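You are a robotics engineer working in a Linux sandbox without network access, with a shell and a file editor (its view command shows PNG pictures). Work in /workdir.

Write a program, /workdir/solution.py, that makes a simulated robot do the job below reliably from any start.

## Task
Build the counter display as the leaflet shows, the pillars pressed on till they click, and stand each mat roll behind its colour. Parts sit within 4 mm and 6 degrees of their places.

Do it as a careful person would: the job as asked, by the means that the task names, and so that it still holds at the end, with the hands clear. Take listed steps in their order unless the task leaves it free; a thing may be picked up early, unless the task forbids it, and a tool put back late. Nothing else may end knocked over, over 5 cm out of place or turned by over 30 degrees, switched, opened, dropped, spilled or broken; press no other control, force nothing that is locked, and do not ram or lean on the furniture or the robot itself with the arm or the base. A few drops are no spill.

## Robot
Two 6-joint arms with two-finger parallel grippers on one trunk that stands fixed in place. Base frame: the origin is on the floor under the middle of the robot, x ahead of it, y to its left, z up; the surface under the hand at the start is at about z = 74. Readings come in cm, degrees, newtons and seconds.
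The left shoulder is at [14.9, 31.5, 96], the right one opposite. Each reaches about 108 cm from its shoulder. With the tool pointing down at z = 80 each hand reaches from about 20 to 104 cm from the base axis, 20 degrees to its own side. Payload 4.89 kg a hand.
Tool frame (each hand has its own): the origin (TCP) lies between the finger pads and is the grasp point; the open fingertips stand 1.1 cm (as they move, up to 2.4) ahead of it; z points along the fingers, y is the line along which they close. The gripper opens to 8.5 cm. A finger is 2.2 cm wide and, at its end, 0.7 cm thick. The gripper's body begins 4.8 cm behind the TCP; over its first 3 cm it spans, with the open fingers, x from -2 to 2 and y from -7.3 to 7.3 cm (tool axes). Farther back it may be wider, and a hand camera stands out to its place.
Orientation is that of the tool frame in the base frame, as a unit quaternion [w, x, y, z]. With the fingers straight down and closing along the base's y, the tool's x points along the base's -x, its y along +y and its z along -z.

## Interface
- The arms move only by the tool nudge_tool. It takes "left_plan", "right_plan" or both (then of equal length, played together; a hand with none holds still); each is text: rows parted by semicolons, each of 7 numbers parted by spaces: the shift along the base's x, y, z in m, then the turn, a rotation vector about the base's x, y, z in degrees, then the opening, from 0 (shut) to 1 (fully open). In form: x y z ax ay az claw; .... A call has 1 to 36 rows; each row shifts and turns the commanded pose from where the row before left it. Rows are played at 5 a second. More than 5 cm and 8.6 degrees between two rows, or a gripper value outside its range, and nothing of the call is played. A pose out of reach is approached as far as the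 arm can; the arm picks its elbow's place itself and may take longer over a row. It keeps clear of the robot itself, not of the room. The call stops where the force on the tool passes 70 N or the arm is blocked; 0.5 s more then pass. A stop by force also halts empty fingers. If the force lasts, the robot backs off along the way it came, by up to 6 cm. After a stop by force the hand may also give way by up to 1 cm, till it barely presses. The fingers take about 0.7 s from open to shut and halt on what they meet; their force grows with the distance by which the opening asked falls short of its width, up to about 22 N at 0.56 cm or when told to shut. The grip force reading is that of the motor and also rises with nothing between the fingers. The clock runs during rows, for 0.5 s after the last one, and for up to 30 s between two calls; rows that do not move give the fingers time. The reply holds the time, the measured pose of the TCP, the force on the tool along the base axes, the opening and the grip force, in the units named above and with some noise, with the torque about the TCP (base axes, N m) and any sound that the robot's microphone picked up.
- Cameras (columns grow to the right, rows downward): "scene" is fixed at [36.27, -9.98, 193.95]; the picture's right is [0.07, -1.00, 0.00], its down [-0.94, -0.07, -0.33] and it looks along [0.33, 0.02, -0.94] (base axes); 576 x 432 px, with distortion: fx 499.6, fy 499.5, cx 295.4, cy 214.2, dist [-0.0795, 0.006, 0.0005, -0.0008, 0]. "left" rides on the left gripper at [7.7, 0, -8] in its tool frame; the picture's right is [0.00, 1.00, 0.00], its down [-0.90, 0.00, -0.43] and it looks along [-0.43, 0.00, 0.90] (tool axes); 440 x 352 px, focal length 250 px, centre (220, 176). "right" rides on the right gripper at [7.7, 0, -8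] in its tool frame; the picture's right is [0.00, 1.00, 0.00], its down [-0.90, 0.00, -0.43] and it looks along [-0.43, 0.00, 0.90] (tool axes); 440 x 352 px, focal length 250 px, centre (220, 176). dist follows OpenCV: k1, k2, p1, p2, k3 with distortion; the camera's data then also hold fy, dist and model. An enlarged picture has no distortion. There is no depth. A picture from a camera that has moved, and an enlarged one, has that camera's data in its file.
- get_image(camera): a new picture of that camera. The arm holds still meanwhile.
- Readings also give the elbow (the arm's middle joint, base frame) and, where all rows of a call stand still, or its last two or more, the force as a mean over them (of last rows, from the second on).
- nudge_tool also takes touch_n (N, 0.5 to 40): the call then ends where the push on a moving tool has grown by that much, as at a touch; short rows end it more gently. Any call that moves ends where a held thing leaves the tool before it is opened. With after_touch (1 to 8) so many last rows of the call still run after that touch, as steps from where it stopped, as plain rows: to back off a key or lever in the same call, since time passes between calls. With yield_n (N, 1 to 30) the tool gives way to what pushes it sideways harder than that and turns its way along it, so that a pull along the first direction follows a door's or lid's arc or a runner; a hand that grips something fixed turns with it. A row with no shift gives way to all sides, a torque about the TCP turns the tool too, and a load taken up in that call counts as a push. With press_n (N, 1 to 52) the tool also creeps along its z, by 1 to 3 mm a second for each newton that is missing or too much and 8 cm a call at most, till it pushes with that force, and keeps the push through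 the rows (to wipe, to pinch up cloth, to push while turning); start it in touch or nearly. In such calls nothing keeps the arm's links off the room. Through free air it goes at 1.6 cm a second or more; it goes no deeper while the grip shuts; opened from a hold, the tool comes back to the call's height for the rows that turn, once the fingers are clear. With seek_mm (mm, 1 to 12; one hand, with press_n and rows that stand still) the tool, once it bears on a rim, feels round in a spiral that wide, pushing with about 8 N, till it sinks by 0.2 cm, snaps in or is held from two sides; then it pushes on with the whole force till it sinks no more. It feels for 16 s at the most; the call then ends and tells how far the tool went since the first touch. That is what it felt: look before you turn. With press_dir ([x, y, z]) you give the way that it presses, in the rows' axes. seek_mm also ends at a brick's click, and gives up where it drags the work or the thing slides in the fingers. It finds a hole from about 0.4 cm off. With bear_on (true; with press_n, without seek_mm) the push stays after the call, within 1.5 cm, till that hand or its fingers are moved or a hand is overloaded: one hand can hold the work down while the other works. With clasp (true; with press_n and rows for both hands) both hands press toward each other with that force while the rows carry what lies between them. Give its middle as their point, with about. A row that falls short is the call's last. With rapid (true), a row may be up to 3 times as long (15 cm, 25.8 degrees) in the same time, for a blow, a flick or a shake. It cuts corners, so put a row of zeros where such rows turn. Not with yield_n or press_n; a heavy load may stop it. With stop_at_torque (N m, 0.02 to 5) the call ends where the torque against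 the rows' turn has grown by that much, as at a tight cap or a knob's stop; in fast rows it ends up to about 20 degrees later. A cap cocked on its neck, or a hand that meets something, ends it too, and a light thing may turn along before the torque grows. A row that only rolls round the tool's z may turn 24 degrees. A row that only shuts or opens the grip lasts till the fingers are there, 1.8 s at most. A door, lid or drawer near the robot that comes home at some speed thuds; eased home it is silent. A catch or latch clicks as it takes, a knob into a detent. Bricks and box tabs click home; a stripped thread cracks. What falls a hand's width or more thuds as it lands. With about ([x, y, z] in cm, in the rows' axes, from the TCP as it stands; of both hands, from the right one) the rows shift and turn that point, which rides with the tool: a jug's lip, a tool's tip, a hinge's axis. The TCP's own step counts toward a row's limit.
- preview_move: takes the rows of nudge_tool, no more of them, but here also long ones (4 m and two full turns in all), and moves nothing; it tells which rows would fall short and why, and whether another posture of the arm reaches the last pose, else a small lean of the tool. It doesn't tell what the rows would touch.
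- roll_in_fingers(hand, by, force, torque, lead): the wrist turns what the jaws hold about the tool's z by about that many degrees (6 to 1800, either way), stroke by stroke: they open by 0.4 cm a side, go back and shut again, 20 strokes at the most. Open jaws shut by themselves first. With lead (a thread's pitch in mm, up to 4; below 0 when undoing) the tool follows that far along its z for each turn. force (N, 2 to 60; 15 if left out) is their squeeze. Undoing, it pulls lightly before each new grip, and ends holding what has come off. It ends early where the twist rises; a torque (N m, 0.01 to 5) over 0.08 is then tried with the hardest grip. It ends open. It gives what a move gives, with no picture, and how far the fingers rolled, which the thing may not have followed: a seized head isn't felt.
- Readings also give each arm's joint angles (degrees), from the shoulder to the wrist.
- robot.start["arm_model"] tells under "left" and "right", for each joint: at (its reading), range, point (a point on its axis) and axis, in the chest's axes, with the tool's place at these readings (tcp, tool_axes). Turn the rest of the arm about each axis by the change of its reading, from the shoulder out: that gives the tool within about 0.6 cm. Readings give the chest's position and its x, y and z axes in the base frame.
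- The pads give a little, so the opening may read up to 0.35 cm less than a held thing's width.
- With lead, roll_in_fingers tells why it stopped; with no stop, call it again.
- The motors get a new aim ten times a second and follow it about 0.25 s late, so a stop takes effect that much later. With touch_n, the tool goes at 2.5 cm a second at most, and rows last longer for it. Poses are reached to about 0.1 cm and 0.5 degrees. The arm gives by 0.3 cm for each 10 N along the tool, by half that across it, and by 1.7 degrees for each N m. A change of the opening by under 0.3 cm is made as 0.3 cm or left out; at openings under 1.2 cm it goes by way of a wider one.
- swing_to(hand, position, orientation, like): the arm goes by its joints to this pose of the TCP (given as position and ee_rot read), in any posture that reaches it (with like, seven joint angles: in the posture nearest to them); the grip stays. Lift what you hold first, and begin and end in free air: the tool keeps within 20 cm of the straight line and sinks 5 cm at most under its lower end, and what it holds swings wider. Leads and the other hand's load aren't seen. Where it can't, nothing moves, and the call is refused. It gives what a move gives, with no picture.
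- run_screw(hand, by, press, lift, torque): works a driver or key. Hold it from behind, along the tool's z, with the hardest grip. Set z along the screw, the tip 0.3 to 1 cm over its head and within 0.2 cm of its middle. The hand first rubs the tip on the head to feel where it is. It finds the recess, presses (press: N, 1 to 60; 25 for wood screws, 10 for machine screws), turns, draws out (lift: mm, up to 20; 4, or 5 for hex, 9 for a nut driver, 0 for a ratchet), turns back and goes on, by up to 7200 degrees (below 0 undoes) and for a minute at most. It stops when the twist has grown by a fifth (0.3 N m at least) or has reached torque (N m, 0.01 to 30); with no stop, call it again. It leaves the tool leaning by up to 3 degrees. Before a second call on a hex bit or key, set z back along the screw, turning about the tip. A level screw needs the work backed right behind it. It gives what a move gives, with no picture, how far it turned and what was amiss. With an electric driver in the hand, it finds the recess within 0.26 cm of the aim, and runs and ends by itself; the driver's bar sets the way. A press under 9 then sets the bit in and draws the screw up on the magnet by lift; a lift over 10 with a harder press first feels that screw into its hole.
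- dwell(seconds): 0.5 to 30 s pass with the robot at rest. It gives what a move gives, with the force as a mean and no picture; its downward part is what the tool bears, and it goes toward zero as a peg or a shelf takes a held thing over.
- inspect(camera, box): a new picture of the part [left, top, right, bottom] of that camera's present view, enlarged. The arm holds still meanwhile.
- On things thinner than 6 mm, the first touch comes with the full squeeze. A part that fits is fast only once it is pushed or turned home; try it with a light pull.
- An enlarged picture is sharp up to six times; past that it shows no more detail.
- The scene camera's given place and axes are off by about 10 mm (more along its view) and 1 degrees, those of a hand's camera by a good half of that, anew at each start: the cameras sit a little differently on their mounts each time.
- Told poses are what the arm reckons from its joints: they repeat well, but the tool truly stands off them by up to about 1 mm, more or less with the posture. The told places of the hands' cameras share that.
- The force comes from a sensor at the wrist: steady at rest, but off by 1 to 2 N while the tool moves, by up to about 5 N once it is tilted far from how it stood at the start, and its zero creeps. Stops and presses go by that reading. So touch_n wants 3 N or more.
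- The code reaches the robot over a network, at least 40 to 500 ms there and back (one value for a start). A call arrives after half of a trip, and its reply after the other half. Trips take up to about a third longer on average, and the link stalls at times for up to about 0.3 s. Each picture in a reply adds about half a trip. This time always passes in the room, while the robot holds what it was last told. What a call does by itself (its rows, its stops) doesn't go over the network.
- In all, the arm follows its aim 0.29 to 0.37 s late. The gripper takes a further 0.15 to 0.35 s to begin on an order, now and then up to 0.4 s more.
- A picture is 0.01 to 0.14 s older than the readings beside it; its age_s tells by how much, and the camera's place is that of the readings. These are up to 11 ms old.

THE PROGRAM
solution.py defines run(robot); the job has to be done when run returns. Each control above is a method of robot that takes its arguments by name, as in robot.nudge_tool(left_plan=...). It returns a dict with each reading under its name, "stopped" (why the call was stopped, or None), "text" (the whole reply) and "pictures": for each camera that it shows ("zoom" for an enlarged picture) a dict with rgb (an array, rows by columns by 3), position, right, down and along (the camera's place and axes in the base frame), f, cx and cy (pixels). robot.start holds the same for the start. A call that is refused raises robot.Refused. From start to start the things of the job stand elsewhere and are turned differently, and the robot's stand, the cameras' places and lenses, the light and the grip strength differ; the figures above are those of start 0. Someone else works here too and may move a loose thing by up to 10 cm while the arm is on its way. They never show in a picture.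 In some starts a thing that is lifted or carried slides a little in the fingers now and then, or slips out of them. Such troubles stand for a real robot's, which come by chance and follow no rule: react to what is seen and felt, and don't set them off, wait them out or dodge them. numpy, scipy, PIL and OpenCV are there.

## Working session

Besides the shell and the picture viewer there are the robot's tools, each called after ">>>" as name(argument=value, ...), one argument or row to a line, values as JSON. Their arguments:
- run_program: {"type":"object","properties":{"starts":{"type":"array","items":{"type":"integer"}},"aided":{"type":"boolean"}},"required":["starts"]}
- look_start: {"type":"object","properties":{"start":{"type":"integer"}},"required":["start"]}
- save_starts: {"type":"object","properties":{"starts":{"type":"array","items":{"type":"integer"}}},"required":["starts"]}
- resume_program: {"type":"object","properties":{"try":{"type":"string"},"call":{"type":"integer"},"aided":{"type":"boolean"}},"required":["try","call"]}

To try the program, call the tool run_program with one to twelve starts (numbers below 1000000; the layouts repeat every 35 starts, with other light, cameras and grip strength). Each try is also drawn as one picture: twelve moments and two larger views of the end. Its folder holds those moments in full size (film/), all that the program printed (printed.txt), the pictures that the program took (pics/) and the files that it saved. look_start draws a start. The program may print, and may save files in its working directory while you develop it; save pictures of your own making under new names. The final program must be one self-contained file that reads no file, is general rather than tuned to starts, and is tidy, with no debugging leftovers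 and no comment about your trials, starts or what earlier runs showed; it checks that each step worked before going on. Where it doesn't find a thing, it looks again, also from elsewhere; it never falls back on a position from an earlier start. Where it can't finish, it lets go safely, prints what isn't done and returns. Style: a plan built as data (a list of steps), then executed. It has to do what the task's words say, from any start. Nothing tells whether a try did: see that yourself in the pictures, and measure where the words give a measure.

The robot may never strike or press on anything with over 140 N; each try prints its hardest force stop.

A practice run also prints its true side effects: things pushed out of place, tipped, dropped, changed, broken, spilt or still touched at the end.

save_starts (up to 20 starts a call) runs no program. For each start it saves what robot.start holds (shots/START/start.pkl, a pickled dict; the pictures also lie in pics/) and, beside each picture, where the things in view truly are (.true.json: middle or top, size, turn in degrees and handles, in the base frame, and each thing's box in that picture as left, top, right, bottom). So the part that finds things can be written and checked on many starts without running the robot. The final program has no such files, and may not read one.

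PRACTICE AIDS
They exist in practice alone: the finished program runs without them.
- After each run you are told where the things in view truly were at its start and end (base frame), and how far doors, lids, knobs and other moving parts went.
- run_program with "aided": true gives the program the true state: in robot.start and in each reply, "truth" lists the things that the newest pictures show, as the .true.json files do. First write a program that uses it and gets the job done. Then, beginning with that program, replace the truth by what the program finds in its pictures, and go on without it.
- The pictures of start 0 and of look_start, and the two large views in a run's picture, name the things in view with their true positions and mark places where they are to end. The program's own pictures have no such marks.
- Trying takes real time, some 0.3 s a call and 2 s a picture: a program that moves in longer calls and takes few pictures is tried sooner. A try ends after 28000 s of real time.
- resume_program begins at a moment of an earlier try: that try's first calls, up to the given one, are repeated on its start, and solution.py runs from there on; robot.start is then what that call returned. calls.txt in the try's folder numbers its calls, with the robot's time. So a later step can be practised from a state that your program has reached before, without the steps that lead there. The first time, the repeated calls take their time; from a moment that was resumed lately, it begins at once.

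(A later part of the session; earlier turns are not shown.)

```bash
cd /workdir && wc -l src/*.py && cat src/p6_job.py
```

```text
  162 src/p1_geometry.py
  135 src/p2_things.py
  520 src/p3_vision.py
  382 src/p4_motion.py
  223 src/p5_cell.py
  680 src/p6_job.py
 2102 total


# ---------------------------------------------------------------- picking up and setting down

HEADROOM = 2.5


def side_of(thing):
    return "left" if thing.middle()[1] > 0 else "right"


def with_holder(work, part):
    holders = [holder for holder in work.loose("card holder") if distance(holder.pose, part.pose) < 3]
    return [part] + (holders if part.kind == "card" else [])


def examine(work, pillar):
    """A closer look at a lying pillar, to tell at which end its peg is."""
    arm = work.take_turn(side_of(pillar))
    work.view(arm, [pillar], (26, 32, 40), lambda sights, _: 5 * np.linalg.norm(sights + UP, axis=1))
    pictures = [arm.picture(np.vstack([pillar.corners() - 2, pillar.corners() + 2]))]
    guesses, others = variants(pillar), work.all_but(pillar)
    for guess in guesses:
        fit(pictures, [guess], [sliding([guess])], others, ROUGH + FINE)
    pillar.pose = max(guesses, key=lambda guess: support(pictures, [guess], others, 0.12)).pose
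    if not follow(pictures, [pillar], [pillar], work.things):
        raise Trouble("the pillar is not where it was")


def watch(work, arm, things):
    """Brings the other hand's camera to where it sees what this hand handles, and these things."""
    face, weight = things[0].pose[:3, 1], 9 if things[0].kind == "card" else 1
    work.view(work.other(arm), things, (34, 44, 56),
              lambda sights, _: 6 * np.abs(sights[:, 2] + 0.5) - weight * np.abs(sights @ face))


def watcher_picture(work, arm, around):
    picture = work.other(arm).picture(around)
    picture.blot(np.delete(arm.balls(), arm.load_rows(), 0), 0.6)
    return picture


def look_closely(work, arm, group):
    """A last look, with the hand just before them, at where these things are."""
    marks = work.marks() if group is work.display else group[:1]
    around = np.vstack([marks[0].corners() - 1, marks[0].corners() + 1])
    if marks[0].kind == "card":
        watch(work, arm, marks)
    picture = watcher_picture(work, arm, around) if marks[0].kind == "card" else arm.picture(around)
    if not follow([picture], marks, group, work.things):
        raise Trouble(f"the {marks[0].kind} is not where it was")


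def between_pads(tool, pose, hold):
    """The jaws centre a part and turn it to lie flat between them; along them it stays as it is."""
    slack = inv(tool) @ pose @ hold
    pitch = turn_between(np.eye(4), slack)[1]
    return tool @ offset([slack[0, 3], 0, slack[2, 3], 0, pitch, 0]) @ inv(hold)


def approach(work, source, side, number):
    """Brings an open hand to just before its grip on a part; returns the arm."""
    arm = work.take_turn(side)
    work.tried.append((side, number))
    work.travel(arm, source.best(side, number)[1] @ shift(z=-APPROACH), source.handling.opening)
    return arm


def pick_up(work, arm, source, number):
    part, handling = source.part, source.handling
    hold, group = handling.grips[number][1], with_holder(work, part)
    on_part = inv(part.pose) @ source.best(arm.side, number)[1]
    look_closely(work, arm, group)
    goal = part.pose @ on_part
    arm.go(goal @ shift(z=-APPROACH))
    if arm.feel(goal, 5) and distance(arm.tool, goal) > 0.3:
        arm.go(arm.tool @ shift(z=-APPROACH))
        raise Trouble(f"something is in the way to the {part.kind}")
    arm.go(goal)
    arm.set_opening(0)
    if not arm.holds(part):
        let_go(arm, part)
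        raise Trouble(f"the fingers missed the {part.kind}")
    twin = min(handling.twins, key=lambda t: np.abs(inv(t @ hold) @ on_part - np.eye(4)).sum())
    part.pose = part.pose @ twin
    motion = between_pads(arm.tool, part.pose, hold) @ inv(part.pose)
    for thing in group:
        thing.pose = motion @ thing.pose
    part.squeeze = arm.gap / handling.width if part.kind in COLUMNS else 1.0
    arm.hold(part)
    arm.grip, arm.origin = number, part.pose
    gripped, axis = arm.tool, part.pose[:3, 2] * np.sign(part.pose[2, 2])
    try:
        arm.go(shift(*(axis if axis[2] > 0.95 else UP) * (source.rise + 0.5)) @ gripped, 1.2)
    except Trouble:
        if arm.holds(part):
            arm.feel(gripped, 4)
            let_go(arm, part)
        raise


def let_go(arm, part):
    """Eases the grip, so that the part settles between the pads, then opens and backs off."""
    arm.hold(None)
    part.squeeze = 1.0
    arm.play([arm.tool] * 3, HANDLING[part.kind].width + 0.4)
    arm.set_opening(HANDLING[part.kind].opening)
    arm.go(arm.tool @ shift(z=-APPROACH), 1.5)


def set_down(work, arm, pose):
    """Lowers the load at a free place till it bears on something, and lets go of it."""
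    part = arm.load
    rise = rise_to_free(Thing(part.kind, pose), work.all_but(part))
    work.park(work.other(arm))
    work.travel(arm, shift(z=rise + HEADROOM) @ pose @ inv(arm.in_hand))
    find_in_hand(work, arm, [arm.picture(part.corners())])
    if not arm.feel(shift(z=rise) @ pose @ inv(arm.in_hand), 8):
        arm.feel(shift(z=-1.5) @ pose @ inv(arm.in_hand), 4)
    let_go(arm, part)


def free_places(work, part, near):
    """The stances of a part on the bare table, the nearest to this point first."""
    others = work.all_but(part)
    rests = [turn(z=yaw) for yaw in (range(0, 360, 30) if part.kind == "deck" else [0])]
    if part.is_rod() and part.is_lying():
        rests += [turn(z=yaw) @ RESTS[part.kind][1][0] for yaw in range(0, 360, 45)]
    for x, y in sorted(GRID[::8, ::8].reshape(-1, 2), key=lambda place: np.linalg.norm(place - near)):
        for rest in rests:
            resting = Thing(part.kind, shift(x, y, TABLE_TOP) @ rest)
            if work.is_over_table(resting) and room_around(resting, others) > 2.5:
                yield Stance(resting, others, HEADROOM)


def put_down(work, arm):
    """Frees a hand of its load: the card goes back into its holder, other parts onto the table."""
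    if arm.load.kind == "card":
        return set_down(work, arm, arm.origin)
    for stop in free_places(work, arm.load, arm.origin[:2, 3]):
        pose = stop.gripped(arm.side, arm.grip)
        tools = [shift(z=height) @ pose @ inv(arm.in_hand) for height in (0, stop.lift)]
        if stop.best(arm.side, arm.grip)[0] < 2 and reachable(arm.side, tools).all():
            return set_down(work, arm, pose)
    raise Trouble(f"no room for the {arm.load.kind}")


def move_over(work, source, target):
    """Takes a part to a place on the table from which one grip brings it to its target."""
    if choose_grip(source, source)[0] < np.inf:
        for stop in free_places(work, source.part, target.part.middle()[:2] - (12, 0)):
            cost, side, number = choose_grip(source, stop, work.tried)
            if cost < np.inf and choose_grip(stop, target)[0] < EASY:
                arm = approach(work, source, side, number)
                pick_up(work, arm, source, number)
                return set_down(work, arm, stop.gripped(side, number))
    raise Trouble(f"no grip serves for the {source.part.kind}")


# ---------------------------------------------------------------- dragging things within reach

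# Where the fingertips go down. The base clings to the table, so there they hook into a recess.
PRESS_SPOTS = {"base": [(x, y, 2.0) for x, y in RECESSES],
               "deck": [(x, -1.3, 0.6) for x in either_way(2.9, 9.7)],
               "card holder": [(0, y, 1.6) for y in either_way(2.6)]}
HOVER = shift(z=0.6)


def can_be_dragged(thing):
    return thing.is_lying() if thing.is_rod() else thing.kind in PRESS_SPOTS


def pressing_poses(thing):
    """Tool poses with the lowest edge of the shut fingertips on top of a thing."""
    if thing.is_rod():
        spots, yaw = [thing.middle() + thing.solids()[0].half[0] * UP], yaw_of(thing.pose @ turn(y=-90))
    else:
        spots, yaw = apply(thing.pose, PRESS_SPOTS[thing.kind]), yaw_of(thing.pose)
    leans = [pointing(yaw + heading, tilt) @ shift(-1.1 * np.sign(tilt), 0, -fingertip(0))
             for tilt in either_way(0, 20, 35, 45, 55) for heading in range(0, 360, 45)]
    return np.array([shift(*spot) @ lean for spot in spots for lean in leans])


def track(way):
    return [shift(*step) for step in np.linspace(0 * way, way, int(np.linalg.norm(way) / 1.5) + 2)]


def choose_press(work, pressed, group, way):
    """The cheapest way for a hand to drag these things so far: cost, side, tool pose."""
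    tools, hand, others = pressing_poses(pressed), hand_balls(0), work.all_but(*group) + [THE_TABLE]
    near = [HOVER @ tools @ shift(z=-back) for back in (0, APPROACH / 2, APPROACH)]
    swept = [step @ poses for step in track(way) for poses in (tools, near[-1])]
    choices = []
    for side in MIRROR:
        own = clearance(side, near, hand, group).reshape(-1, len(tools)).min(0)
        gaps = clearance(side, swept, hand, others).reshape(-1, len(tools)).min(0)
        costs = strain(side, swept).reshape(-1, len(tools)).max(0) + 3 * tools[:, 2, 2]
        costs += 0.1 * np.linalg.norm(tools[:, :2, 3] - pressed.pose[:2, 3], axis=1)
        costs[(own < 0.3) | (gaps < 0.15)] = np.inf
        choices.append((costs.min(), side, tools[costs.argmin()]))
    return min(choices, key=lambda choice: choice[0])


def drag(work, group, way):
    """Presses the shut fingers on one of these things and drags them all; False if no hand can."""
    pressed = list(filter(can_be_dragged, group))[-1]
    cost, side, tool = choose_press(work, pressed, group, way)
    if cost == np.inf:
        return False
    arm, on_thing = work.take_turn(side), inv(pressed.pose) @ tool
    work.travel(arm, HOVER @ tool @ shift(z=-APPROACH), 0)
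    if group[0].kind != "card holder":
        look_closely(work, arm, group)
        work.park(work.other(arm))
    arm.go(HOVER @ pressed.pose @ on_thing)
    touched = arm.feel(shift(z=-1.8) @ arm.tool, 4)
    goal = shift(*way) @ arm.tool
    if touched:
        work.homes.setdefault(pressed.kind, pressed.pose[:3, 3])
        arm.play(straight(arm.tool, goal, 0.6), press_n=5 if pressed.is_rod() else 12, press_dir=[0, 0, -1])
    arrived = distance(arm.tool, goal) < 1
    arm.go(shift(z=1.8) @ arm.tool)
    arm.go(arm.tool @ shift(z=-APPROACH / 2))
    if not arrived:
        raise Trouble(f"the fingers did not take the {pressed.kind} along")
    for thing in group:
        thing.pose = shift(*way) @ thing.pose
    return True


def is_free(work, group, way):
    """Whether these things can go so far along the table without meeting others."""
    for thing in group:
        places = [replace(thing, pose=step @ thing.pose) for step in track(way)]
        rooms = [room_around(place, work.all_but(*group)) for place in places]
        if min(rooms) < min(rooms[0] - 0.5, 0.7) or not work.is_over_table(places[-1]):
            return False
    return True


def drag_till(work, group, serves):
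    """Drags things the shortest way to where they serve, as judged from their motion; False if none."""
    if group[0].is_rod():
        directions = [sign * group[0].pose[:3, 2] * (1, 1, 0) for sign in (1, -1)]
    else:
        directions = [apply(turn(z=aside), (-1, 0, 0)) for aside in sorted(range(-75, 76, 25), key=abs)]
    for length, direction in product(range(3, 25, 2), directions):
        way = length * direction
        if is_free(work, group, way) and serves(shift(*way)) and serves(shift(*way - direction)):
            if drag(work, group, way):
                work.survey()
                return True
    return False


def pull_base(work, target):
    """Drags the base nearer unless a hand gets at this target, and the card's hand at the slot."""
    seated = Thing("card", work.display[0].pose @ CARD_PLACE)
    slot = Stance(seated, work.display + work.loose("leaflet"), 2 * HEADROOM)
    sides = [side_of(card) for card in work.loose("card")]

    def serves(motion):
        now, later = (stance.moved(work.display, motion) for stance in (target, slot))
        return choose_grip(now, now)[0] < BLIND and all(later.is_served_by(side) for side in sides)

    return work.carrier().kind == "base" and not serves(np.eye(4)) and drag_till(work, work.display, serves)


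def pull_part(work, source, target):
    """Drags a part that no grip serves for to where one does. The card needs one for its whole way."""
    group = with_holder(work, source.part)

    def cost(motion):
        moved = source.moved(group, motion)
        return choose_grip(moved, target if source.part.kind == "card" else moved)[0]

    if cost(np.eye(4)) < np.inf or not can_be_dragged(group[-1]):
        return False
    return any(drag_till(work, group, lambda motion: cost(motion) < limit) for limit in (EASY, np.inf))


# ---------------------------------------------------------------- putting in

# How far a part may be off in the fingers: slid down, turned as well, anyhow, or once measured.
SLID = np.array([0.1, 0.08, 0.5, 0.4, 0.3, 0.4])
TURNED = np.array([0.1, 0.08, 0.5, 0.4, 4.0, 0.4])
ASKEW = np.array([1.0, 0.1, 1.0, 1.0, 10.0, 1.0])
STEADY = np.array([0.08, 0.04, 0.1, 0.2, 0.2, 0.2])
ACROSS = np.array([0, 1, 0, 1, 0, 1])  # which of these go across the pads
# Where else a part may have got to in the fingers, how far off that may be, and how doubtful it is.
SLIPS = [(shift(z=z), SLID, 0.04 * abs(z)) for z in (1, -1, -2, -3)] + [(shift(z=-0.5), ASKEW, 0.15)]
SLIPS += [(turn(y=pitch), TURNED, 0.04) for pitch in either_way(5, 11)]
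WIDE_SLIPS = [(shift(x), ASKEW, 0.12) for x in either_way(2, 4, 6)]
CLICK_FORCE = 20
SLOT_PLAY = 3  # by so many degrees the card may lean in its slot
WATCHED = ("deck", "card")  # the hand that holds these cannot see where they go
AIMS = 0.3 * np.vstack([np.zeros((2, 3)), circle(6)[[1, 4, 2, 5, 0, 3]], 2 * circle(4)])


def level_frame(tool):
    """The frame at the fingers with z upward and y along the line on which they close."""
    return placed(turn(z=np.degrees(np.arctan2(-tool[0, 1], tool[1, 1]))), tool[:3, 3])


def play_in_hand(arm, part, play):
    return Freedom([part], play * HANDLING[part.kind].give ** ACROSS, [level_frame(arm.tool)])


def find_in_hand(work, arm, pictures):
    """Measures how the load sits in the fingers, in which it may have slid or turned; False if unseen."""
    part, others, frame = arm.load, work.all_but(arm.load), level_frame(arm.tool)
    start = between_pads(arm.tool, part.pose, HANDLING[part.kind].grips[arm.grip][1])

    def fitted(slip, play, doubt):
        guess = replace(part, pose=frame @ slip @ inv(frame) @ start)
        fit(pictures, [guess], [play_in_hand(arm, guess, play)], others, ROUGH + FINE)
        if part.kind in COLUMNS:  # its bands tell best how far a roll has slid
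            doubt += 1.5 * (0.9 - likeness(pictures[0], guess))
        return best_support(pictures, guess, others, 0.12) - doubt, guess

    def better(best, rivals, apart):
        """A rival counts only where it differs from the simpler guess by more than the noise."""
        unlike = [rival for rival in rivals if np.abs(rival[1].corners() - best[1].corners()).max() > apart]
        return max([best] + unlike, key=lambda pair: pair[0])

    score, guess = better(fitted(np.eye(4), SLID, 0), [fitted(np.eye(4), TURNED, 0)], 0.3)
    if score < 0.75:
        slips = SLIPS + WIDE_SLIPS * (part.kind in WATCHED)
        score, guess = better((score, guess), [fitted(*slip) for slip in slips], 0.5)
    if score > 0.3:
        part.pose = guess.pose
        arm.hold(part)
    return score > 0.3


def pictures_of(work, arm, part, seat, enlarged=True):
    """Pictures of a part and its seat: that of the working hand, then that of the watching one."""
    carrier = work.carrier()
    around = (carrier.pose @ seat)[:3, 3] + (4 if part.kind == "pillar" else 7) * circle(8)
    pictures = [arm.picture(np.vstack([part.corners(), around]) if enlarged else None)]
    if part.kind in WATCHED:
        both = np.vstack([part.corners(), carrier.corners()])
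        pictures.append(watcher_picture(work, arm, both if enlarged else None))
    return pictures


def relate(work, pictures, part, freedom):
    """Fits a part and the display in the same pictures; tells whether the display is there."""
    marks, before = work.marks(), [member.pose for member in work.display]
    cameras = [Freedom([picture], [0.12] * 3 + [0.2] * 3) for picture in pictures]
    follow(pictures, marks, work.display, work.things, 0.7)
    fit(pictures, marks + [part], [sliding(work.display, 0.3), freedom] + cameras, work.things, FINE)
    if support(pictures, marks, work.things) > needed(marks[0]):
        return True
    for member, pose in zip(work.display, before):
        member.pose = pose
    return False


def sight_in(work, arm, seat):
    """Measures how the load sits in the hand and where the display stands; False if it is gone."""
    part = arm.load
    pictures = pictures_of(work, arm, part, seat)
    if not find_in_hand(work, arm, pictures) and work.setbacks < 2:  # later on, touch has to tell
        raise Trouble(f"the {part.kind} has shifted too far in the fingers")
    if not relate(work, pictures, part, play_in_hand(arm, part, STEADY)):
        part.pose = arm.tool @ arm.in_hand
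        return False
    arm.hold(part)
    return True


def hover(work, arm, place):
    """Carries the load to above its place on the base; returns the seat on the carrier."""
    part = arm.load
    target = Stance(Thing(part.kind, work.display[0].pose @ place), work.all_but(part), HEADROOM)
    if target.best(arm.side, arm.grip)[0] == np.inf:
        raise Trouble(f"this grip does not serve for the {part.kind}")
    seated = target.gripped(arm.side, arm.grip)
    work.park(work.other(arm))
    work.travel(arm, shift(z=target.lift) @ seated @ inv(arm.in_hand))
    if part.kind in WATCHED:
        watch(work, arm, [part] + work.marks())
    return inv(work.carrier().pose) @ seated, target.rise


def line_up(work, arm, seat, rise):
    """Brings the load straight over its seat, so high above it; False if the display is gone."""
    for _ in range(4):
        if not sight_in(work, arm, seat):
            return False
        wanted = shift(z=rise) @ work.carrier().pose @ seat
        error = replace(arm.load, pose=wanted).corners() - arm.load.corners()
        if np.abs(error[:, :2]).max() > 1.0:
            arm.go(shift(z=HEADROOM) @ wanted @ inv(arm.in_hand), 1.0)
            continue
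        arm.go(wanted @ inv(arm.in_hand), 1.0)
        if np.abs(error[:, :2]).max() < 0.15 and np.abs(error[:, 2]).max() < HEADROOM + 0.5:
            break
    return True


def sits(work, part, seat):
    found, wanted = part.corners(), replace(part, pose=work.carrier().pose @ seat).corners()
    return (np.abs(np.sort(found[:, 2]) - np.sort(wanted[:, 2])).max() < 0.55
            and np.linalg.norm((found - wanted).mean(0)[:2]) < 0.75)


def put_in(work, arm, place):
    """Carries the load to its place and lowers it in; returns its seat on the carrier."""
    part = arm.load
    seat, rise = hover(work, arm, place)
    for aim in AIMS:
        if not line_up(work, arm, seat, rise):
            pictures = pictures_of(work, arm, part, seat, False)
            work.rise(arm, 12)
            if not work.locate_display(pictures + pictures_of(work, arm, part, seat, False), work.things):
                raise Trouble("the display is not where it was")
            seat, rise = hover(work, arm, place)
            continue
        aside = shift(*level_frame(arm.tool)[:3, :3] @ aim)
        goal = aside @ work.carrier().pose @ seat @ inv(arm.in_hand)
        if any(aim):
            arm.go(shift(z=rise) @ goal)
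        arm.feel(shift(z=-0.9) @ goal, 9 if part.kind == "pillar" else 6)
        if part.kind == "pillar" and 0.45 < arm.tool[2, 3] - goal[2, 3] < 1.8:
            arm.seek(CLICK_FORCE)
        short = arm.tool[2, 3] - goal[2, 3]
        if part.kind == "pillar" and "snap" in arm.heard:
            return seat
        if part.kind in COLUMNS and short < 4:
            return seat  # it is through the deck, which would come along if it were drawn out askew
        if short < 0.45 and part.kind not in WATCHED:
            return seat
        # A wide part that is caught at one end turns in the fingers, so the height alone is no proof.
        if short < 0.45 and sight_in(work, arm, seat) and sits(work, part, seat):
            return seat
        arm.go(shift(z=max(rise, short + 1.2)) @ goal, 1.0)
    raise Trouble(f"the {part.kind} does not go in")


def press_home(arm, force):
    """Pushes straight down; tells whether the catch has clicked."""
    if "snap" not in arm.heard:
        arm.feel(shift(z=-2.0) @ arm.tool, force, 0.25)
    return "snap" in arm.heard


def press_with_fingertips(arm, pillar):
    """Pushes on a pillar's peg with the shut fingers, harder than its catch can withstand."""
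    corner = np.sign(arm.tool[2, 0]) * -1.0 * min(abs(arm.tool[2, 0]) * 8, 1)
    on_peg = placed(arm.tool, apply(pillar.pose, 7.1 * UP)) @ shift(-corner, 0, -fingertip(0))
    start = arm.tool
    arm.go(shift(z=2) @ start)
    arm.set_opening(0)
    arm.go(shift(z=1.5) @ on_peg)
    arm.feel(shift(z=-0.5) @ on_peg, 4)
    press_home(arm, 28)
    arm.go(shift(z=2) @ start)
    arm.set_opening(HANDLING["pillar"].opening)


def check_seat(work, arm, part, seat):
    """Looks at the part just let go of, which has to sit in its seat; returns how it leans."""
    pictures, others = pictures_of(work, arm, part, seat), work.all_but(part)
    play = [0.3, 0.3, 0.5, 2, 2, 2 * (part.kind == "deck")]
    if part.kind == "card":
        play = [0.2, 0.02, 0.1, 2, 0.3, 0.1]
        guesses = [Thing("card", part.pose @ turn(x=lean)) for lean in either_way(0, SLOT_PLAY)]
        part.pose = max(guesses, key=lambda guess: support(pictures, [guess], others, 0.25)).pose
    if not relate(work, pictures, part, Freedom([part], play)):
        raise Trouble("the display is not where it was")
    if best_support(pictures, part, work.things) < 0.35:
        raise Trouble(f"the {part.kind} is not in its seat")
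    if not sits(work, part, seat):
        raise Trouble(f"the {part.kind} does not sit right")
    lean, part.pose = part.pose[:3, 2] - UP, work.carrier().pose @ seat
    return lean


def set_upright(work, arm, card, seat, lean):
    """A card that leans in the play of its slot is gripped again and let go of further over."""
    tool = arm.tool @ shift(z=APPROACH)
    for _ in range(3):
        if np.degrees(np.linalg.norm(lean)) < SLOT_PLAY * 2 / 3:
            break
        tool = shift(*-0.15 * lean / np.linalg.norm(lean)) @ tool
        arm.go(tool, 1.0)
        arm.set_opening(0)
        let_go(arm, card)
        lean = check_seat(work, arm, card, seat)


# ---------------------------------------------------------------- the job

ATTEMPTS, ROUNDS = 5, 3


@dataclass
class Fitting:
    """The step that fits one part: its place on the base and, once done, the part that sits there."""
    kind: str
    place: np.ndarray
    name: str
    part: Thing = None

    def is_open(self, work):
        return self.part not in work.display

    def do(self, work):
        fit_part(work, self)

    def finish(self, work, part):
        self.part = part
        work.display.append(part)


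@dataclass
class PuttingBack:
    """The step that takes a thing back to where it stood, in case it had to be dragged nearer."""
    kind: str
    name: str

    def way_home(self, work):
        return work.homes[self.kind] - work.loose(self.kind)[0].pose[:3, 3]

    def is_open(self, work):
        return self.kind in work.homes and np.linalg.norm(self.way_home(work)) > 2

    def do(self, work):
        if not any(drag(work, work.loose(self.kind), share * self.way_home(work)) for share in (1, 0.8, 0.6)):
            raise Trouble(f"no hand gets at the {self.kind}")


def make_plan(base):
    """The leaflet's steps. Of like parts the farthest go first, so the hand need not pass them."""
    def farthest_first(places, side):
        shoulder = apply(inv(base.pose) @ MIRROR[side], SHOULDER)[:2]
        return sorted(places, key=lambda place: -np.linalg.norm(place - shoulder))

    colour_at = {x: kind for kind, x in COLUMNS.items()}
    plan = [Fitting("pillar", shift(x, y, 2.0), f"pillar {number + 1} on its stud")
            for number, (x, y) in enumerate(farthest_first(STUDS, "right"))]
    plan += [Fitting("deck", shift(z=8.0), "the deck on the pillars")]
    plan += [Fitting(colour_at[x], shift(x, y, 1.2), f"the {'front' if y < 0 else 'back'} {colour_at[x]}")
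             for x, y in farthest_first(RECESSES, "left")]
    return plan + [Fitting("card", CARD_PLACE, "the header card in its slot"),
                   PuttingBack("card holder", "the card's holder back in its place")]


def choose_part(work, step):
    """The loose part that suits a step best, as it stands and as it is to stand."""
    seated = Thing(step.kind, work.display[0].pose @ step.place)
    parts = work.loose(step.kind)
    in_the_way = ([part for part in parts if seated.gap(part.middle()) < 2]
                  or [part for part in parts if part.corners()[:, 2].min() > TABLE_TOP + 1.5])
    if not parts:
        raise Trouble(f"no {step.kind} is to be seen")
    return min(((Stance(part, work.all_but(part), skews=SKEWS if step.kind == "card" else (0,)),
                 Stance(seated, work.all_but(part), HEADROOM)) for part in in_the_way or parts),
               key=lambda stances: choose_grip(*stances, work.tried)[0])


def fetch(work, step):
    """Takes a part for this step with a grip that serves at its place; returns arm and part."""
    for arm in work.loaded():
        return arm, arm.load
    source, target = choose_part(work, step)
    # A pillar or roll that already stands in its seat is not lifted: it might take more along.
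    stays = source.part.is_rod() and sits(work, source.part, work.seat(step.place))
    if pull_base(work, target):
        source, target = choose_part(work, step)
    if pull_part(work, source, target):
        source, target = choose_part(work, step)
    if step.kind == "pillar" and source.part.is_lying():
        examine(work, source.part)
        source, target = choose_part(work, step)
    if choose_grip(source, target)[0] >= BLIND and step.kind != "card" and not stays:
        move_over(work, source, target)
        source, target = choose_part(work, step)
    cost, side, number = choose_grip(source, target, work.tried)
    if cost == np.inf:
        raise Trouble(f"no grip serves for the {step.kind}")
    arm = approach(work, source, side, number)
    if not stays:
        pick_up(work, arm, source, number)
    return arm, source.part


def fit_part(work, step):
    arm, part = fetch(work, step)
    seat, arm.heard = work.seat(step.place), ""
    if arm.load:
        seat = put_in(work, arm, step.place)
        clicked = step.kind == "pillar" and press_home(arm, CLICK_FORCE)
        part.pose = work.carrier().pose @ seat
        if clicked:
            step.finish(work, part)
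            return let_go(arm, part)
        let_go(arm, part)
    lean = check_seat(work, arm, part, seat)
    if step.kind == "pillar":
        press_with_fingertips(arm, part)
        check_seat(work, arm, part, seat)
    if step.kind == "card":
        set_upright(work, arm, part, seat, lean)
    step.finish(work, part)


def free_hands(work, keep=None):
    """Forgets a load that is gone and puts down one that is held, unless it is of this kind."""
    for arm in work.loaded():
        if not arm.holds(arm.load):
            work.things.remove(arm.load)
            arm.hold(None)
        elif arm.load.kind != keep:
            put_down(work, arm)


def get_ready(work):
    """Takes stock of the table; after a trouble it looks anew, from more places."""
    for work.setbacks in range(ROUNDS):
        try:
            return work.survey(work.calibrate())
        except Trouble as trouble:
            print(f"looking round: {trouble}")
    raise Trouble("gave up on looking round")


def carry_out(work, step):
    """Does a step; after a trouble it surveys the table and tries anew."""
    work.tried = []
    for work.setbacks in range(ATTEMPTS):
        try:
            if work.setbacks:
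                free_hands(work, keep="card" if work.setbacks != 3 else None)
                work.survey()
            if step.is_open(work):
                step.do(work)
            return
        except Trouble as trouble:
            print(f"{step.name}: {trouble}")
    raise Trouble(f"gave up on {step.name}")


def withdraw(work):
    """Leaves the hands empty and clear of everything."""
    try:
        free_hands(work)
    except Trouble as trouble:
        print(trouble)
        for arm in work.loaded():
            arm.feel(placed(arm.tool, at_height(arm.tool[:2, 3], 0)), 4)
            let_go(arm, arm.load)
    work.park_both()


def open_steps(work, plan):
    return [step for step in plan if step.is_open(work)]


def run(robot):
    work, plan = Workplace(robot), []
    try:
        get_ready(work)
        plan = make_plan(work.display[0])
        for _ in range(ROUNDS):
            for step in plan:
                carry_out(work, step)
            work.survey()
            if not open_steps(work, plan):
                break
    except Trouble as trouble:
        print(trouble)
    try:
        withdraw(work)
    except Trouble as trouble:
        print(f"clearing the hands: {trouble}")
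    undone = [step.name for step in open_steps(work, plan)] if plan else ["everything"]
    print("Not done: " + ", ".join(undone) if undone else "The display is built.")
```

```bash
cd /workdir && cat src/p1_geometry.py src/p2_things.py
```

```text
"""Builds the counter display: pillars, deck, mat rolls, header card.

Lengths are in cm, angles in degrees, poses are 4 x 4 matrices in the base frame.
"""
from copy import copy
from dataclasses import dataclass, replace
from itertools import product

import cv2
import numpy as np
from scipy.ndimage import gaussian_filter, map_coordinates
from scipy.spatial.distance import cdist
from scipy.spatial.transform import Rotation


class Trouble(Exception):
    """Something did not go as planned; the step looks again and tries anew."""


# ---------------------------------------------------------------- poses

def shift(x=0.0, y=0.0, z=0.0):
    pose = np.eye(4)
    pose[:3, 3] = x, y, z
    return pose


def turn(x=0.0, y=0.0, z=0.0):
    pose = np.eye(4)
    pose[:3, :3] = cv2.Rodrigues(np.radians([float(x), float(y), float(z)]))[0]
    return pose


def offset(six):
    return shift(*six[:3]) @ turn(*six[3:])


def apply(pose, points):
    return np.asarray(points, float) @ pose[:3, :3].T + pose[:3, 3]


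def placed(pose, position):
    pose = pose.copy()
    pose[:3, 3] = position
    return pose


def turn_between(a, b):
    return Rotation.from_matrix(b[:3, :3] @ a[:3, :3].T).as_rotvec(degrees=True)


def distance(a, b):
    return np.linalg.norm(a[:3, 3] - b[:3, 3])


def yaw_of(pose):
    return np.degrees(np.arctan2(pose[1, 0], pose[0, 0]))


def straight(a, b, step=2.0, sweep=6.0):
    """The poses after a, up to b, on the straight way."""
    way, angle = b[:3, 3] - a[:3, 3], turn_between(a, b)
    count = int(max(1, np.ceil(np.linalg.norm(way) / step), np.ceil(np.linalg.norm(angle) / sweep)))
    return [placed(turn(*angle * k / count) @ a, a[:3, 3] + way * k / count)
            for k in range(1, count + 1)]


inv = np.linalg.inv
UP = np.array([0.0, 0.0, 1.0])
DOWN = turn(y=180)


def pointing(heading, tilt, roll=0.0):
    """The tool with its fingers down, leaning by tilt towards heading."""
    return turn(z=heading) @ turn(y=-tilt) @ DOWN @ turn(z=roll)


# ---------------------------------------------------------------- the robot's shape

SHOULDER = np.array([6.0, -42.0, 96.0])
UPPER_ARM, FOREARM, WRIST_SIDE, WRIST_LINK, HAND_LENGTH = 42.5, 39.2, 13.4, 10.0, 24.2
JOINT_LOW = np.array([-150.0, -80.0, 9.0, -60.0, 14.0, -171.0])
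JOINT_HIGH = np.array([150.0, 108.0, 155.0, 265.0, 166.0, 171.0])
MIRROR = {"right": np.eye(4), "left": np.diag([1.0, -1.0, 1.0, 1.0])}
FULL_GAP = 8.5
CAMERA = shift(7.7, 0, -8) @ turn(y=-25.47) @ turn(z=90)


def solve_arm(side, tools):
    """Joint angles (NaN where out of reach) and the elbow and wrist points for tool poses."""
    mirror = MIRROR[side]
    tools = mirror @ np.reshape(tools, (-1, 4, 4)) @ mirror
    x, z = tools[:, :3, 0], tools[:, :3, 2]
    wrist = tools[:, :3, 3] - HAND_LENGTH * z - SHOULDER
    radius = np.hypot(wrist[:, 0], wrist[:, 1])
    heading = np.arctan2(wrist[:, 1], wrist[:, 0]) - np.arcsin(np.minimum(WRIST_SIDE / radius, 1))
    ahead = np.column_stack([np.cos(heading), np.sin(heading), 0 * heading])
    inward = np.cross(UP, ahead)
    pitch = np.arctan2((z * ahead).sum(1), -z[:, 2])
    link = np.cos(pitch)[:, None] * ahead + np.sin(pitch)[:, None] * UP
    knuckle = wrist - WRIST_LINK * link
    out, up = (knuckle * ahead).sum(1), knuckle[:, 2]
    cosine = (out ** 2 + up ** 2 - UPPER_ARM ** 2 - FOREARM ** 2) / (2 * UPPER_ARM * FOREARM)
    bend = np.arccos(np.clip(cosine, -1, 1))
    lift = np.arctan2(out, up) - np.arctan2(FOREARM * np.sin(bend), UPPER_ARM + FOREARM * np.cos(bend))
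    swing = np.arccos(np.clip((z * inward).sum(1), -1, 1))
    roll = np.arctan2(-(np.cross(link, x) * z).sum(1), -(link * x).sum(1))
    joints = np.degrees(np.column_stack([heading, lift, bend, pitch + lift + bend, swing, roll]))
    joints[((joints < JOINT_LOW) | (joints > JOINT_HIGH)).any(1)] = np.nan
    elbow = UPPER_ARM * (np.sin(lift)[:, None] * ahead + np.cos(lift)[:, None] * UP)
    points = np.stack([elbow, knuckle - WRIST_SIDE * inward, knuckle, wrist], 1) + SHOULDER
    return joints, points @ mirror[:3, :3]


def tool_at(side, joints):
    heading, lift, bend, wrist, swing, roll = joints
    tool = (shift(*SHOULDER) @ turn(z=heading) @ turn(y=lift) @ shift(z=UPPER_ARM)
            @ turn(y=bend) @ shift(0, WRIST_SIDE, FOREARM) @ turn(y=-wrist) @ shift(WRIST_LINK)
            @ turn(x=90 - swing) @ DOWN @ turn(z=roll) @ shift(z=HAND_LENGTH))
    return MIRROR[side] @ tool @ MIRROR[side]


def reachable(side, tools):
    return np.isfinite(solve_arm(side, tools)[0][:, 0])


def fingertip(gap):
    """How far the fingertips stand ahead of the TCP."""
    return np.sqrt(5.72 ** 2 - (gap / 2 - 0.6) ** 2) - 3.29


def hand_balls(gap):
    """The hand as balls (x, y, z, radius) in the tool frame."""
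    tip, pad = fingertip(gap), gap / 2
    finger = [(x, pad + y, tip, 0.0) for x in (-1.1, 0, 1.1) for y in (0, 0.7)]
    finger += [(x, pad + 0.65, tip - back, 0.65) for x in (-0.5, 0.5) for back in (1.0, 1.9, 2.8, 3.7)]
    joint = np.array([pad + 2.1, tip - 4.9])
    elbow = np.array([5.3 + 0.15 * gap, -6.2 - 0.25 * gap])
    links = [(pad + 1.0, tip - 4.5), joint, (2 * joint + elbow) / 3, (joint + 2 * elbow) / 3, elbow]
    finger += [(x, y, z, 1.0) for x in (-0.9, 0.9) for y, z in links]
    finger += [(0, 1.2, -6.7, 1.9), (0, 2.6, -8.8, 1.9), (-4.2, 0.7, -9.3, 1.5)]
    body = [(2.7 * np.cos(a), 2.7 * np.sin(a), -11.3, 1.3) for a in np.arange(8) * np.pi / 4]
    body += [(0, 0, z, 4.1) for z in (-14.0, -17.0, -20.5, -24.0, -26.5)]
    body += [(8.1, 0, -9.9, 2.1), (5.2, 0, -11.4, 1.0)]
    finger = np.array(finger, float)
    return np.vstack([finger, finger * [1, -1, 1, 1], body])


def arm_balls(side, tools, carried):
    """Centres (one set for each pose) and radii of the balls that cover arm, hand and load."""
    tools = np.reshape(tools, (-1, 4, 4))
    elbow, first, second, third = solve_arm(side, tools)[1].transpose(1, 0, 2)
    links = [elbow + (first - elbow) * k for k in np.linspace(0.2, 1.0, 8)]
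    links += [first + (second - first) * k for k in (-0.15, 0.35, 0.7, 1.0)]
    links += [second + (third - second) * k for k in (-0.25, 0.5)]
    inward, shoulder = second - first, apply(MIRROR[side], SHOULDER)
    upper = [shoulder + (elbow - shoulder) * k + inward for k in (0.4, 0.6, 0.8)]
    upper += [elbow + inward * k for k in (0, 0.6, 1.2)]
    hand = carried[:, :3] @ tools[:, :3, :3].transpose(0, 2, 1) + tools[:, None, :3, 3]
    return (np.concatenate([hand, np.stack(links + upper, 1)], 1),
            np.r_[carried[:, 3], [4.8] * len(links), [6.5] * len(upper)])



# ---------------------------------------------------------------- the things

TABLE_TOP = 74.0
TABLE, FLOOR, WHITE, DARK, WOOD, RED, PINK, PURPLE = (1 << bit for bit in range(8))
GAUDY = RED | PINK | PURPLE


@dataclass
class Solid:
    """A box, or a rod along z. Where it has colours, its outline is looked for in pictures."""
    pose: np.ndarray
    half: np.ndarray
    colours: int
    is_rod: bool = False
    taper: float = 1.0

    def corners(self):
        x, y, z = self.half
        if self.is_rod:
            rim = circle(32) * self.half
        else:
            rim = np.array([(x, y, 0), (-x, y, 0), (-x, -y, 0), (x, -y, 0)])
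        return apply(self.pose, np.vstack([rim - z * UP, self.taper * rim + z * UP]))

    def gap(self, points):
        """The signed distance of points from the surface."""
        local = np.abs((points - self.pose[:3, 3]) @ self.pose[:3, :3])
        if self.is_rod:
            local[..., 0], local[..., 1] = np.hypot(local[..., 0], local[..., 1]), 0
        over = local - self.half
        return np.linalg.norm(np.maximum(over, 0), axis=-1) + np.minimum(over.max(-1), 0)

    def entry(self, eye, points, margin):
        """Where the rays from the eye (0) through points (1) enter; infinite where they miss."""
        size = np.maximum(self.half + margin, 1e-4)
        start = (eye - self.pose[:3, 3]) @ self.pose[:3, :3] / size
        way = (points - eye) @ self.pose[:3, :3] / size + 1e-9
        planes = np.stack([(sign - start) / way for sign in (-1, 1)])
        near, far = planes.min(0).max(1), planes.max(0).min(1)
        if self.is_rod:
            square = (way[:, :2] ** 2).sum(1)
            closest = -(way[:, :2] @ start[:2]) / square
            miss = ((start[:2] + closest[:, None] * way[:, :2]) ** 2).sum(1)
            chord = np.sqrt(np.maximum(1 - miss, 0) / square)
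            near, far = np.maximum(near, closest - chord), np.minimum(far, closest + chord)
        return np.where((near < far) & (far > 0), near, np.inf)

    def balls(self):
        radius = self.half.min()
        axes = [np.linspace(-h, h, int(np.ceil(h)) + 1) for h in self.half - radius]
        centres = apply(self.pose, np.stack(np.meshgrid(*axes), -1).reshape(-1, 3))
        return np.column_stack([centres, np.full(len(centres), radius)])


def circle(count):
    angles = np.arange(count) * 2 * np.pi / count
    return np.column_stack([np.cos(angles), np.sin(angles), 0 * angles])


def block(length, width, low, high, colours=0, y=0.0):
    return Solid(shift(0, y, (low + high) / 2), np.array([length, width, high - low]) / 2, colours)


def rod(radius, low, high, colours=0, x=0.0, y=0.0):
    half = np.array([radius, radius, (high - low) / 2])
    return Solid(shift(x, y, (low + high) / 2), half, colours, True)


def mat_roll(colour):
    """A mat roll: its ends and its label have its colour, the bands between them are white or grey."""
    return [rod(1.6, 0, 15), rod(1.6, 0.15, 1.1, colour), rod(1.6, 1.1, 3.35, WHITE | DARK),
            rod(1.6, 3.95, 11, colour), rod(1.6, 11.65, 13.9, WHITE | DARK), rod(1.6, 13.9, 14.85, colour)]


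def leaf(side, colours=0):
    """One of the two boards of the leaflet's stand."""
    return Solid(shift(0, 4.75 * side, 13.25) @ turn(x=20 * side), np.array([21, 0.15, 14.1]), colours)


# Each thing's origin is the middle of its underside; its front is towards -y.
STUDS = [(x, y) for x in (-10.4, 10.4) for y in (-5.7, 5.7)]
COLUMNS = {"red roll": -5.8, "pink roll": 0.0, "purple roll": 5.8}
ROWS = (-4.2, 1.6)
RECESSES = [(x, y) for x in COLUMNS.values() for y in ROWS]
SLOT = 5.7
CARD_PLACE = shift(0, SLOT, 8.6)
TAGS = [Solid(shift(x, -7.5, 1.04), np.array([2.33, 0.01, 0.68]), GAUDY) for x in COLUMNS.values()]
SHAPES = {
    "base": [block(24, 15, 0, 2), block(24, 15, 1.99, 2, WHITE)] + TAGS
    + [rod(0.4, 2, 3, 0, *at) for at in STUDS],
    "pillar": [rod(0.98, 0, 6, DARK), rod(0.49, 6, 6.8, DARK),
               replace(rod(0.49, 6.8, 7.1, DARK), taper=0.6)],
    "deck": [block(24, 15, 0, 0.6, WOOD), block(18.1, 1.5, 0.6, 2.6, WOOD, SLOT)],
    "card": [block(17, 0.4, 0, 15, WHITE | RED | PINK)]
    + [block(16.87, 0.02, 10.48, 14.93, RED | PINK, y) for y in (-0.2, 0.2)],
    "roll holder": [block(19, 12.8, 0, 3.2, WOOD)],
    "card holder": [block(20, 7, 0, 1.6), block(18.1, 1.5, 1.6, 3.4)],
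    "table": [block(300, 300, -30, 0)],
    "unseen": [block(140, 70, 0, 17), block(140, 30, 0, 27, 0, 28)],
    "leaflet": [leaf(-1, WHITE), leaf(1), block(41, 18.5, 0, 0.4)],
    **{kind: mat_roll(colour) for kind, colour in zip(COLUMNS, (RED, PINK, PURPLE))},
}
HOLES = {"deck": [rod(1.78, 0, 0.45, WOOD, *at) for at in RECESSES]}


@dataclass(eq=False)
class Thing:
    kind: str
    pose: np.ndarray
    squeeze: float = 1.0  # a roll gives between the fingers

    def solids(self, shapes=SHAPES):
        return [replace(solid, pose=self.pose @ solid.pose, half=solid.half * (1, self.squeeze, 1))
                for solid in shapes.get(self.kind, [])]

    def corners(self):
        return np.vstack([solid.corners() for solid in self.solids()])

    def is_rod(self):
        return SHAPES[self.kind][0].is_rod

    def is_lying(self):
        return abs(self.pose[2, 2]) < 0.5

    def middle(self):
        return self.solids()[0].pose[:3, 3]

    def gap(self, points):
        return np.min([solid.gap(points) for solid in self.solids()], axis=0)


THE_TABLE = Thing("table", shift(90, 0, TABLE_TOP))
UNSEEN = Thing("unseen", shift(90, 0, TABLE_TOP) @ turn(z=-90))  # where things may stand before a look
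```

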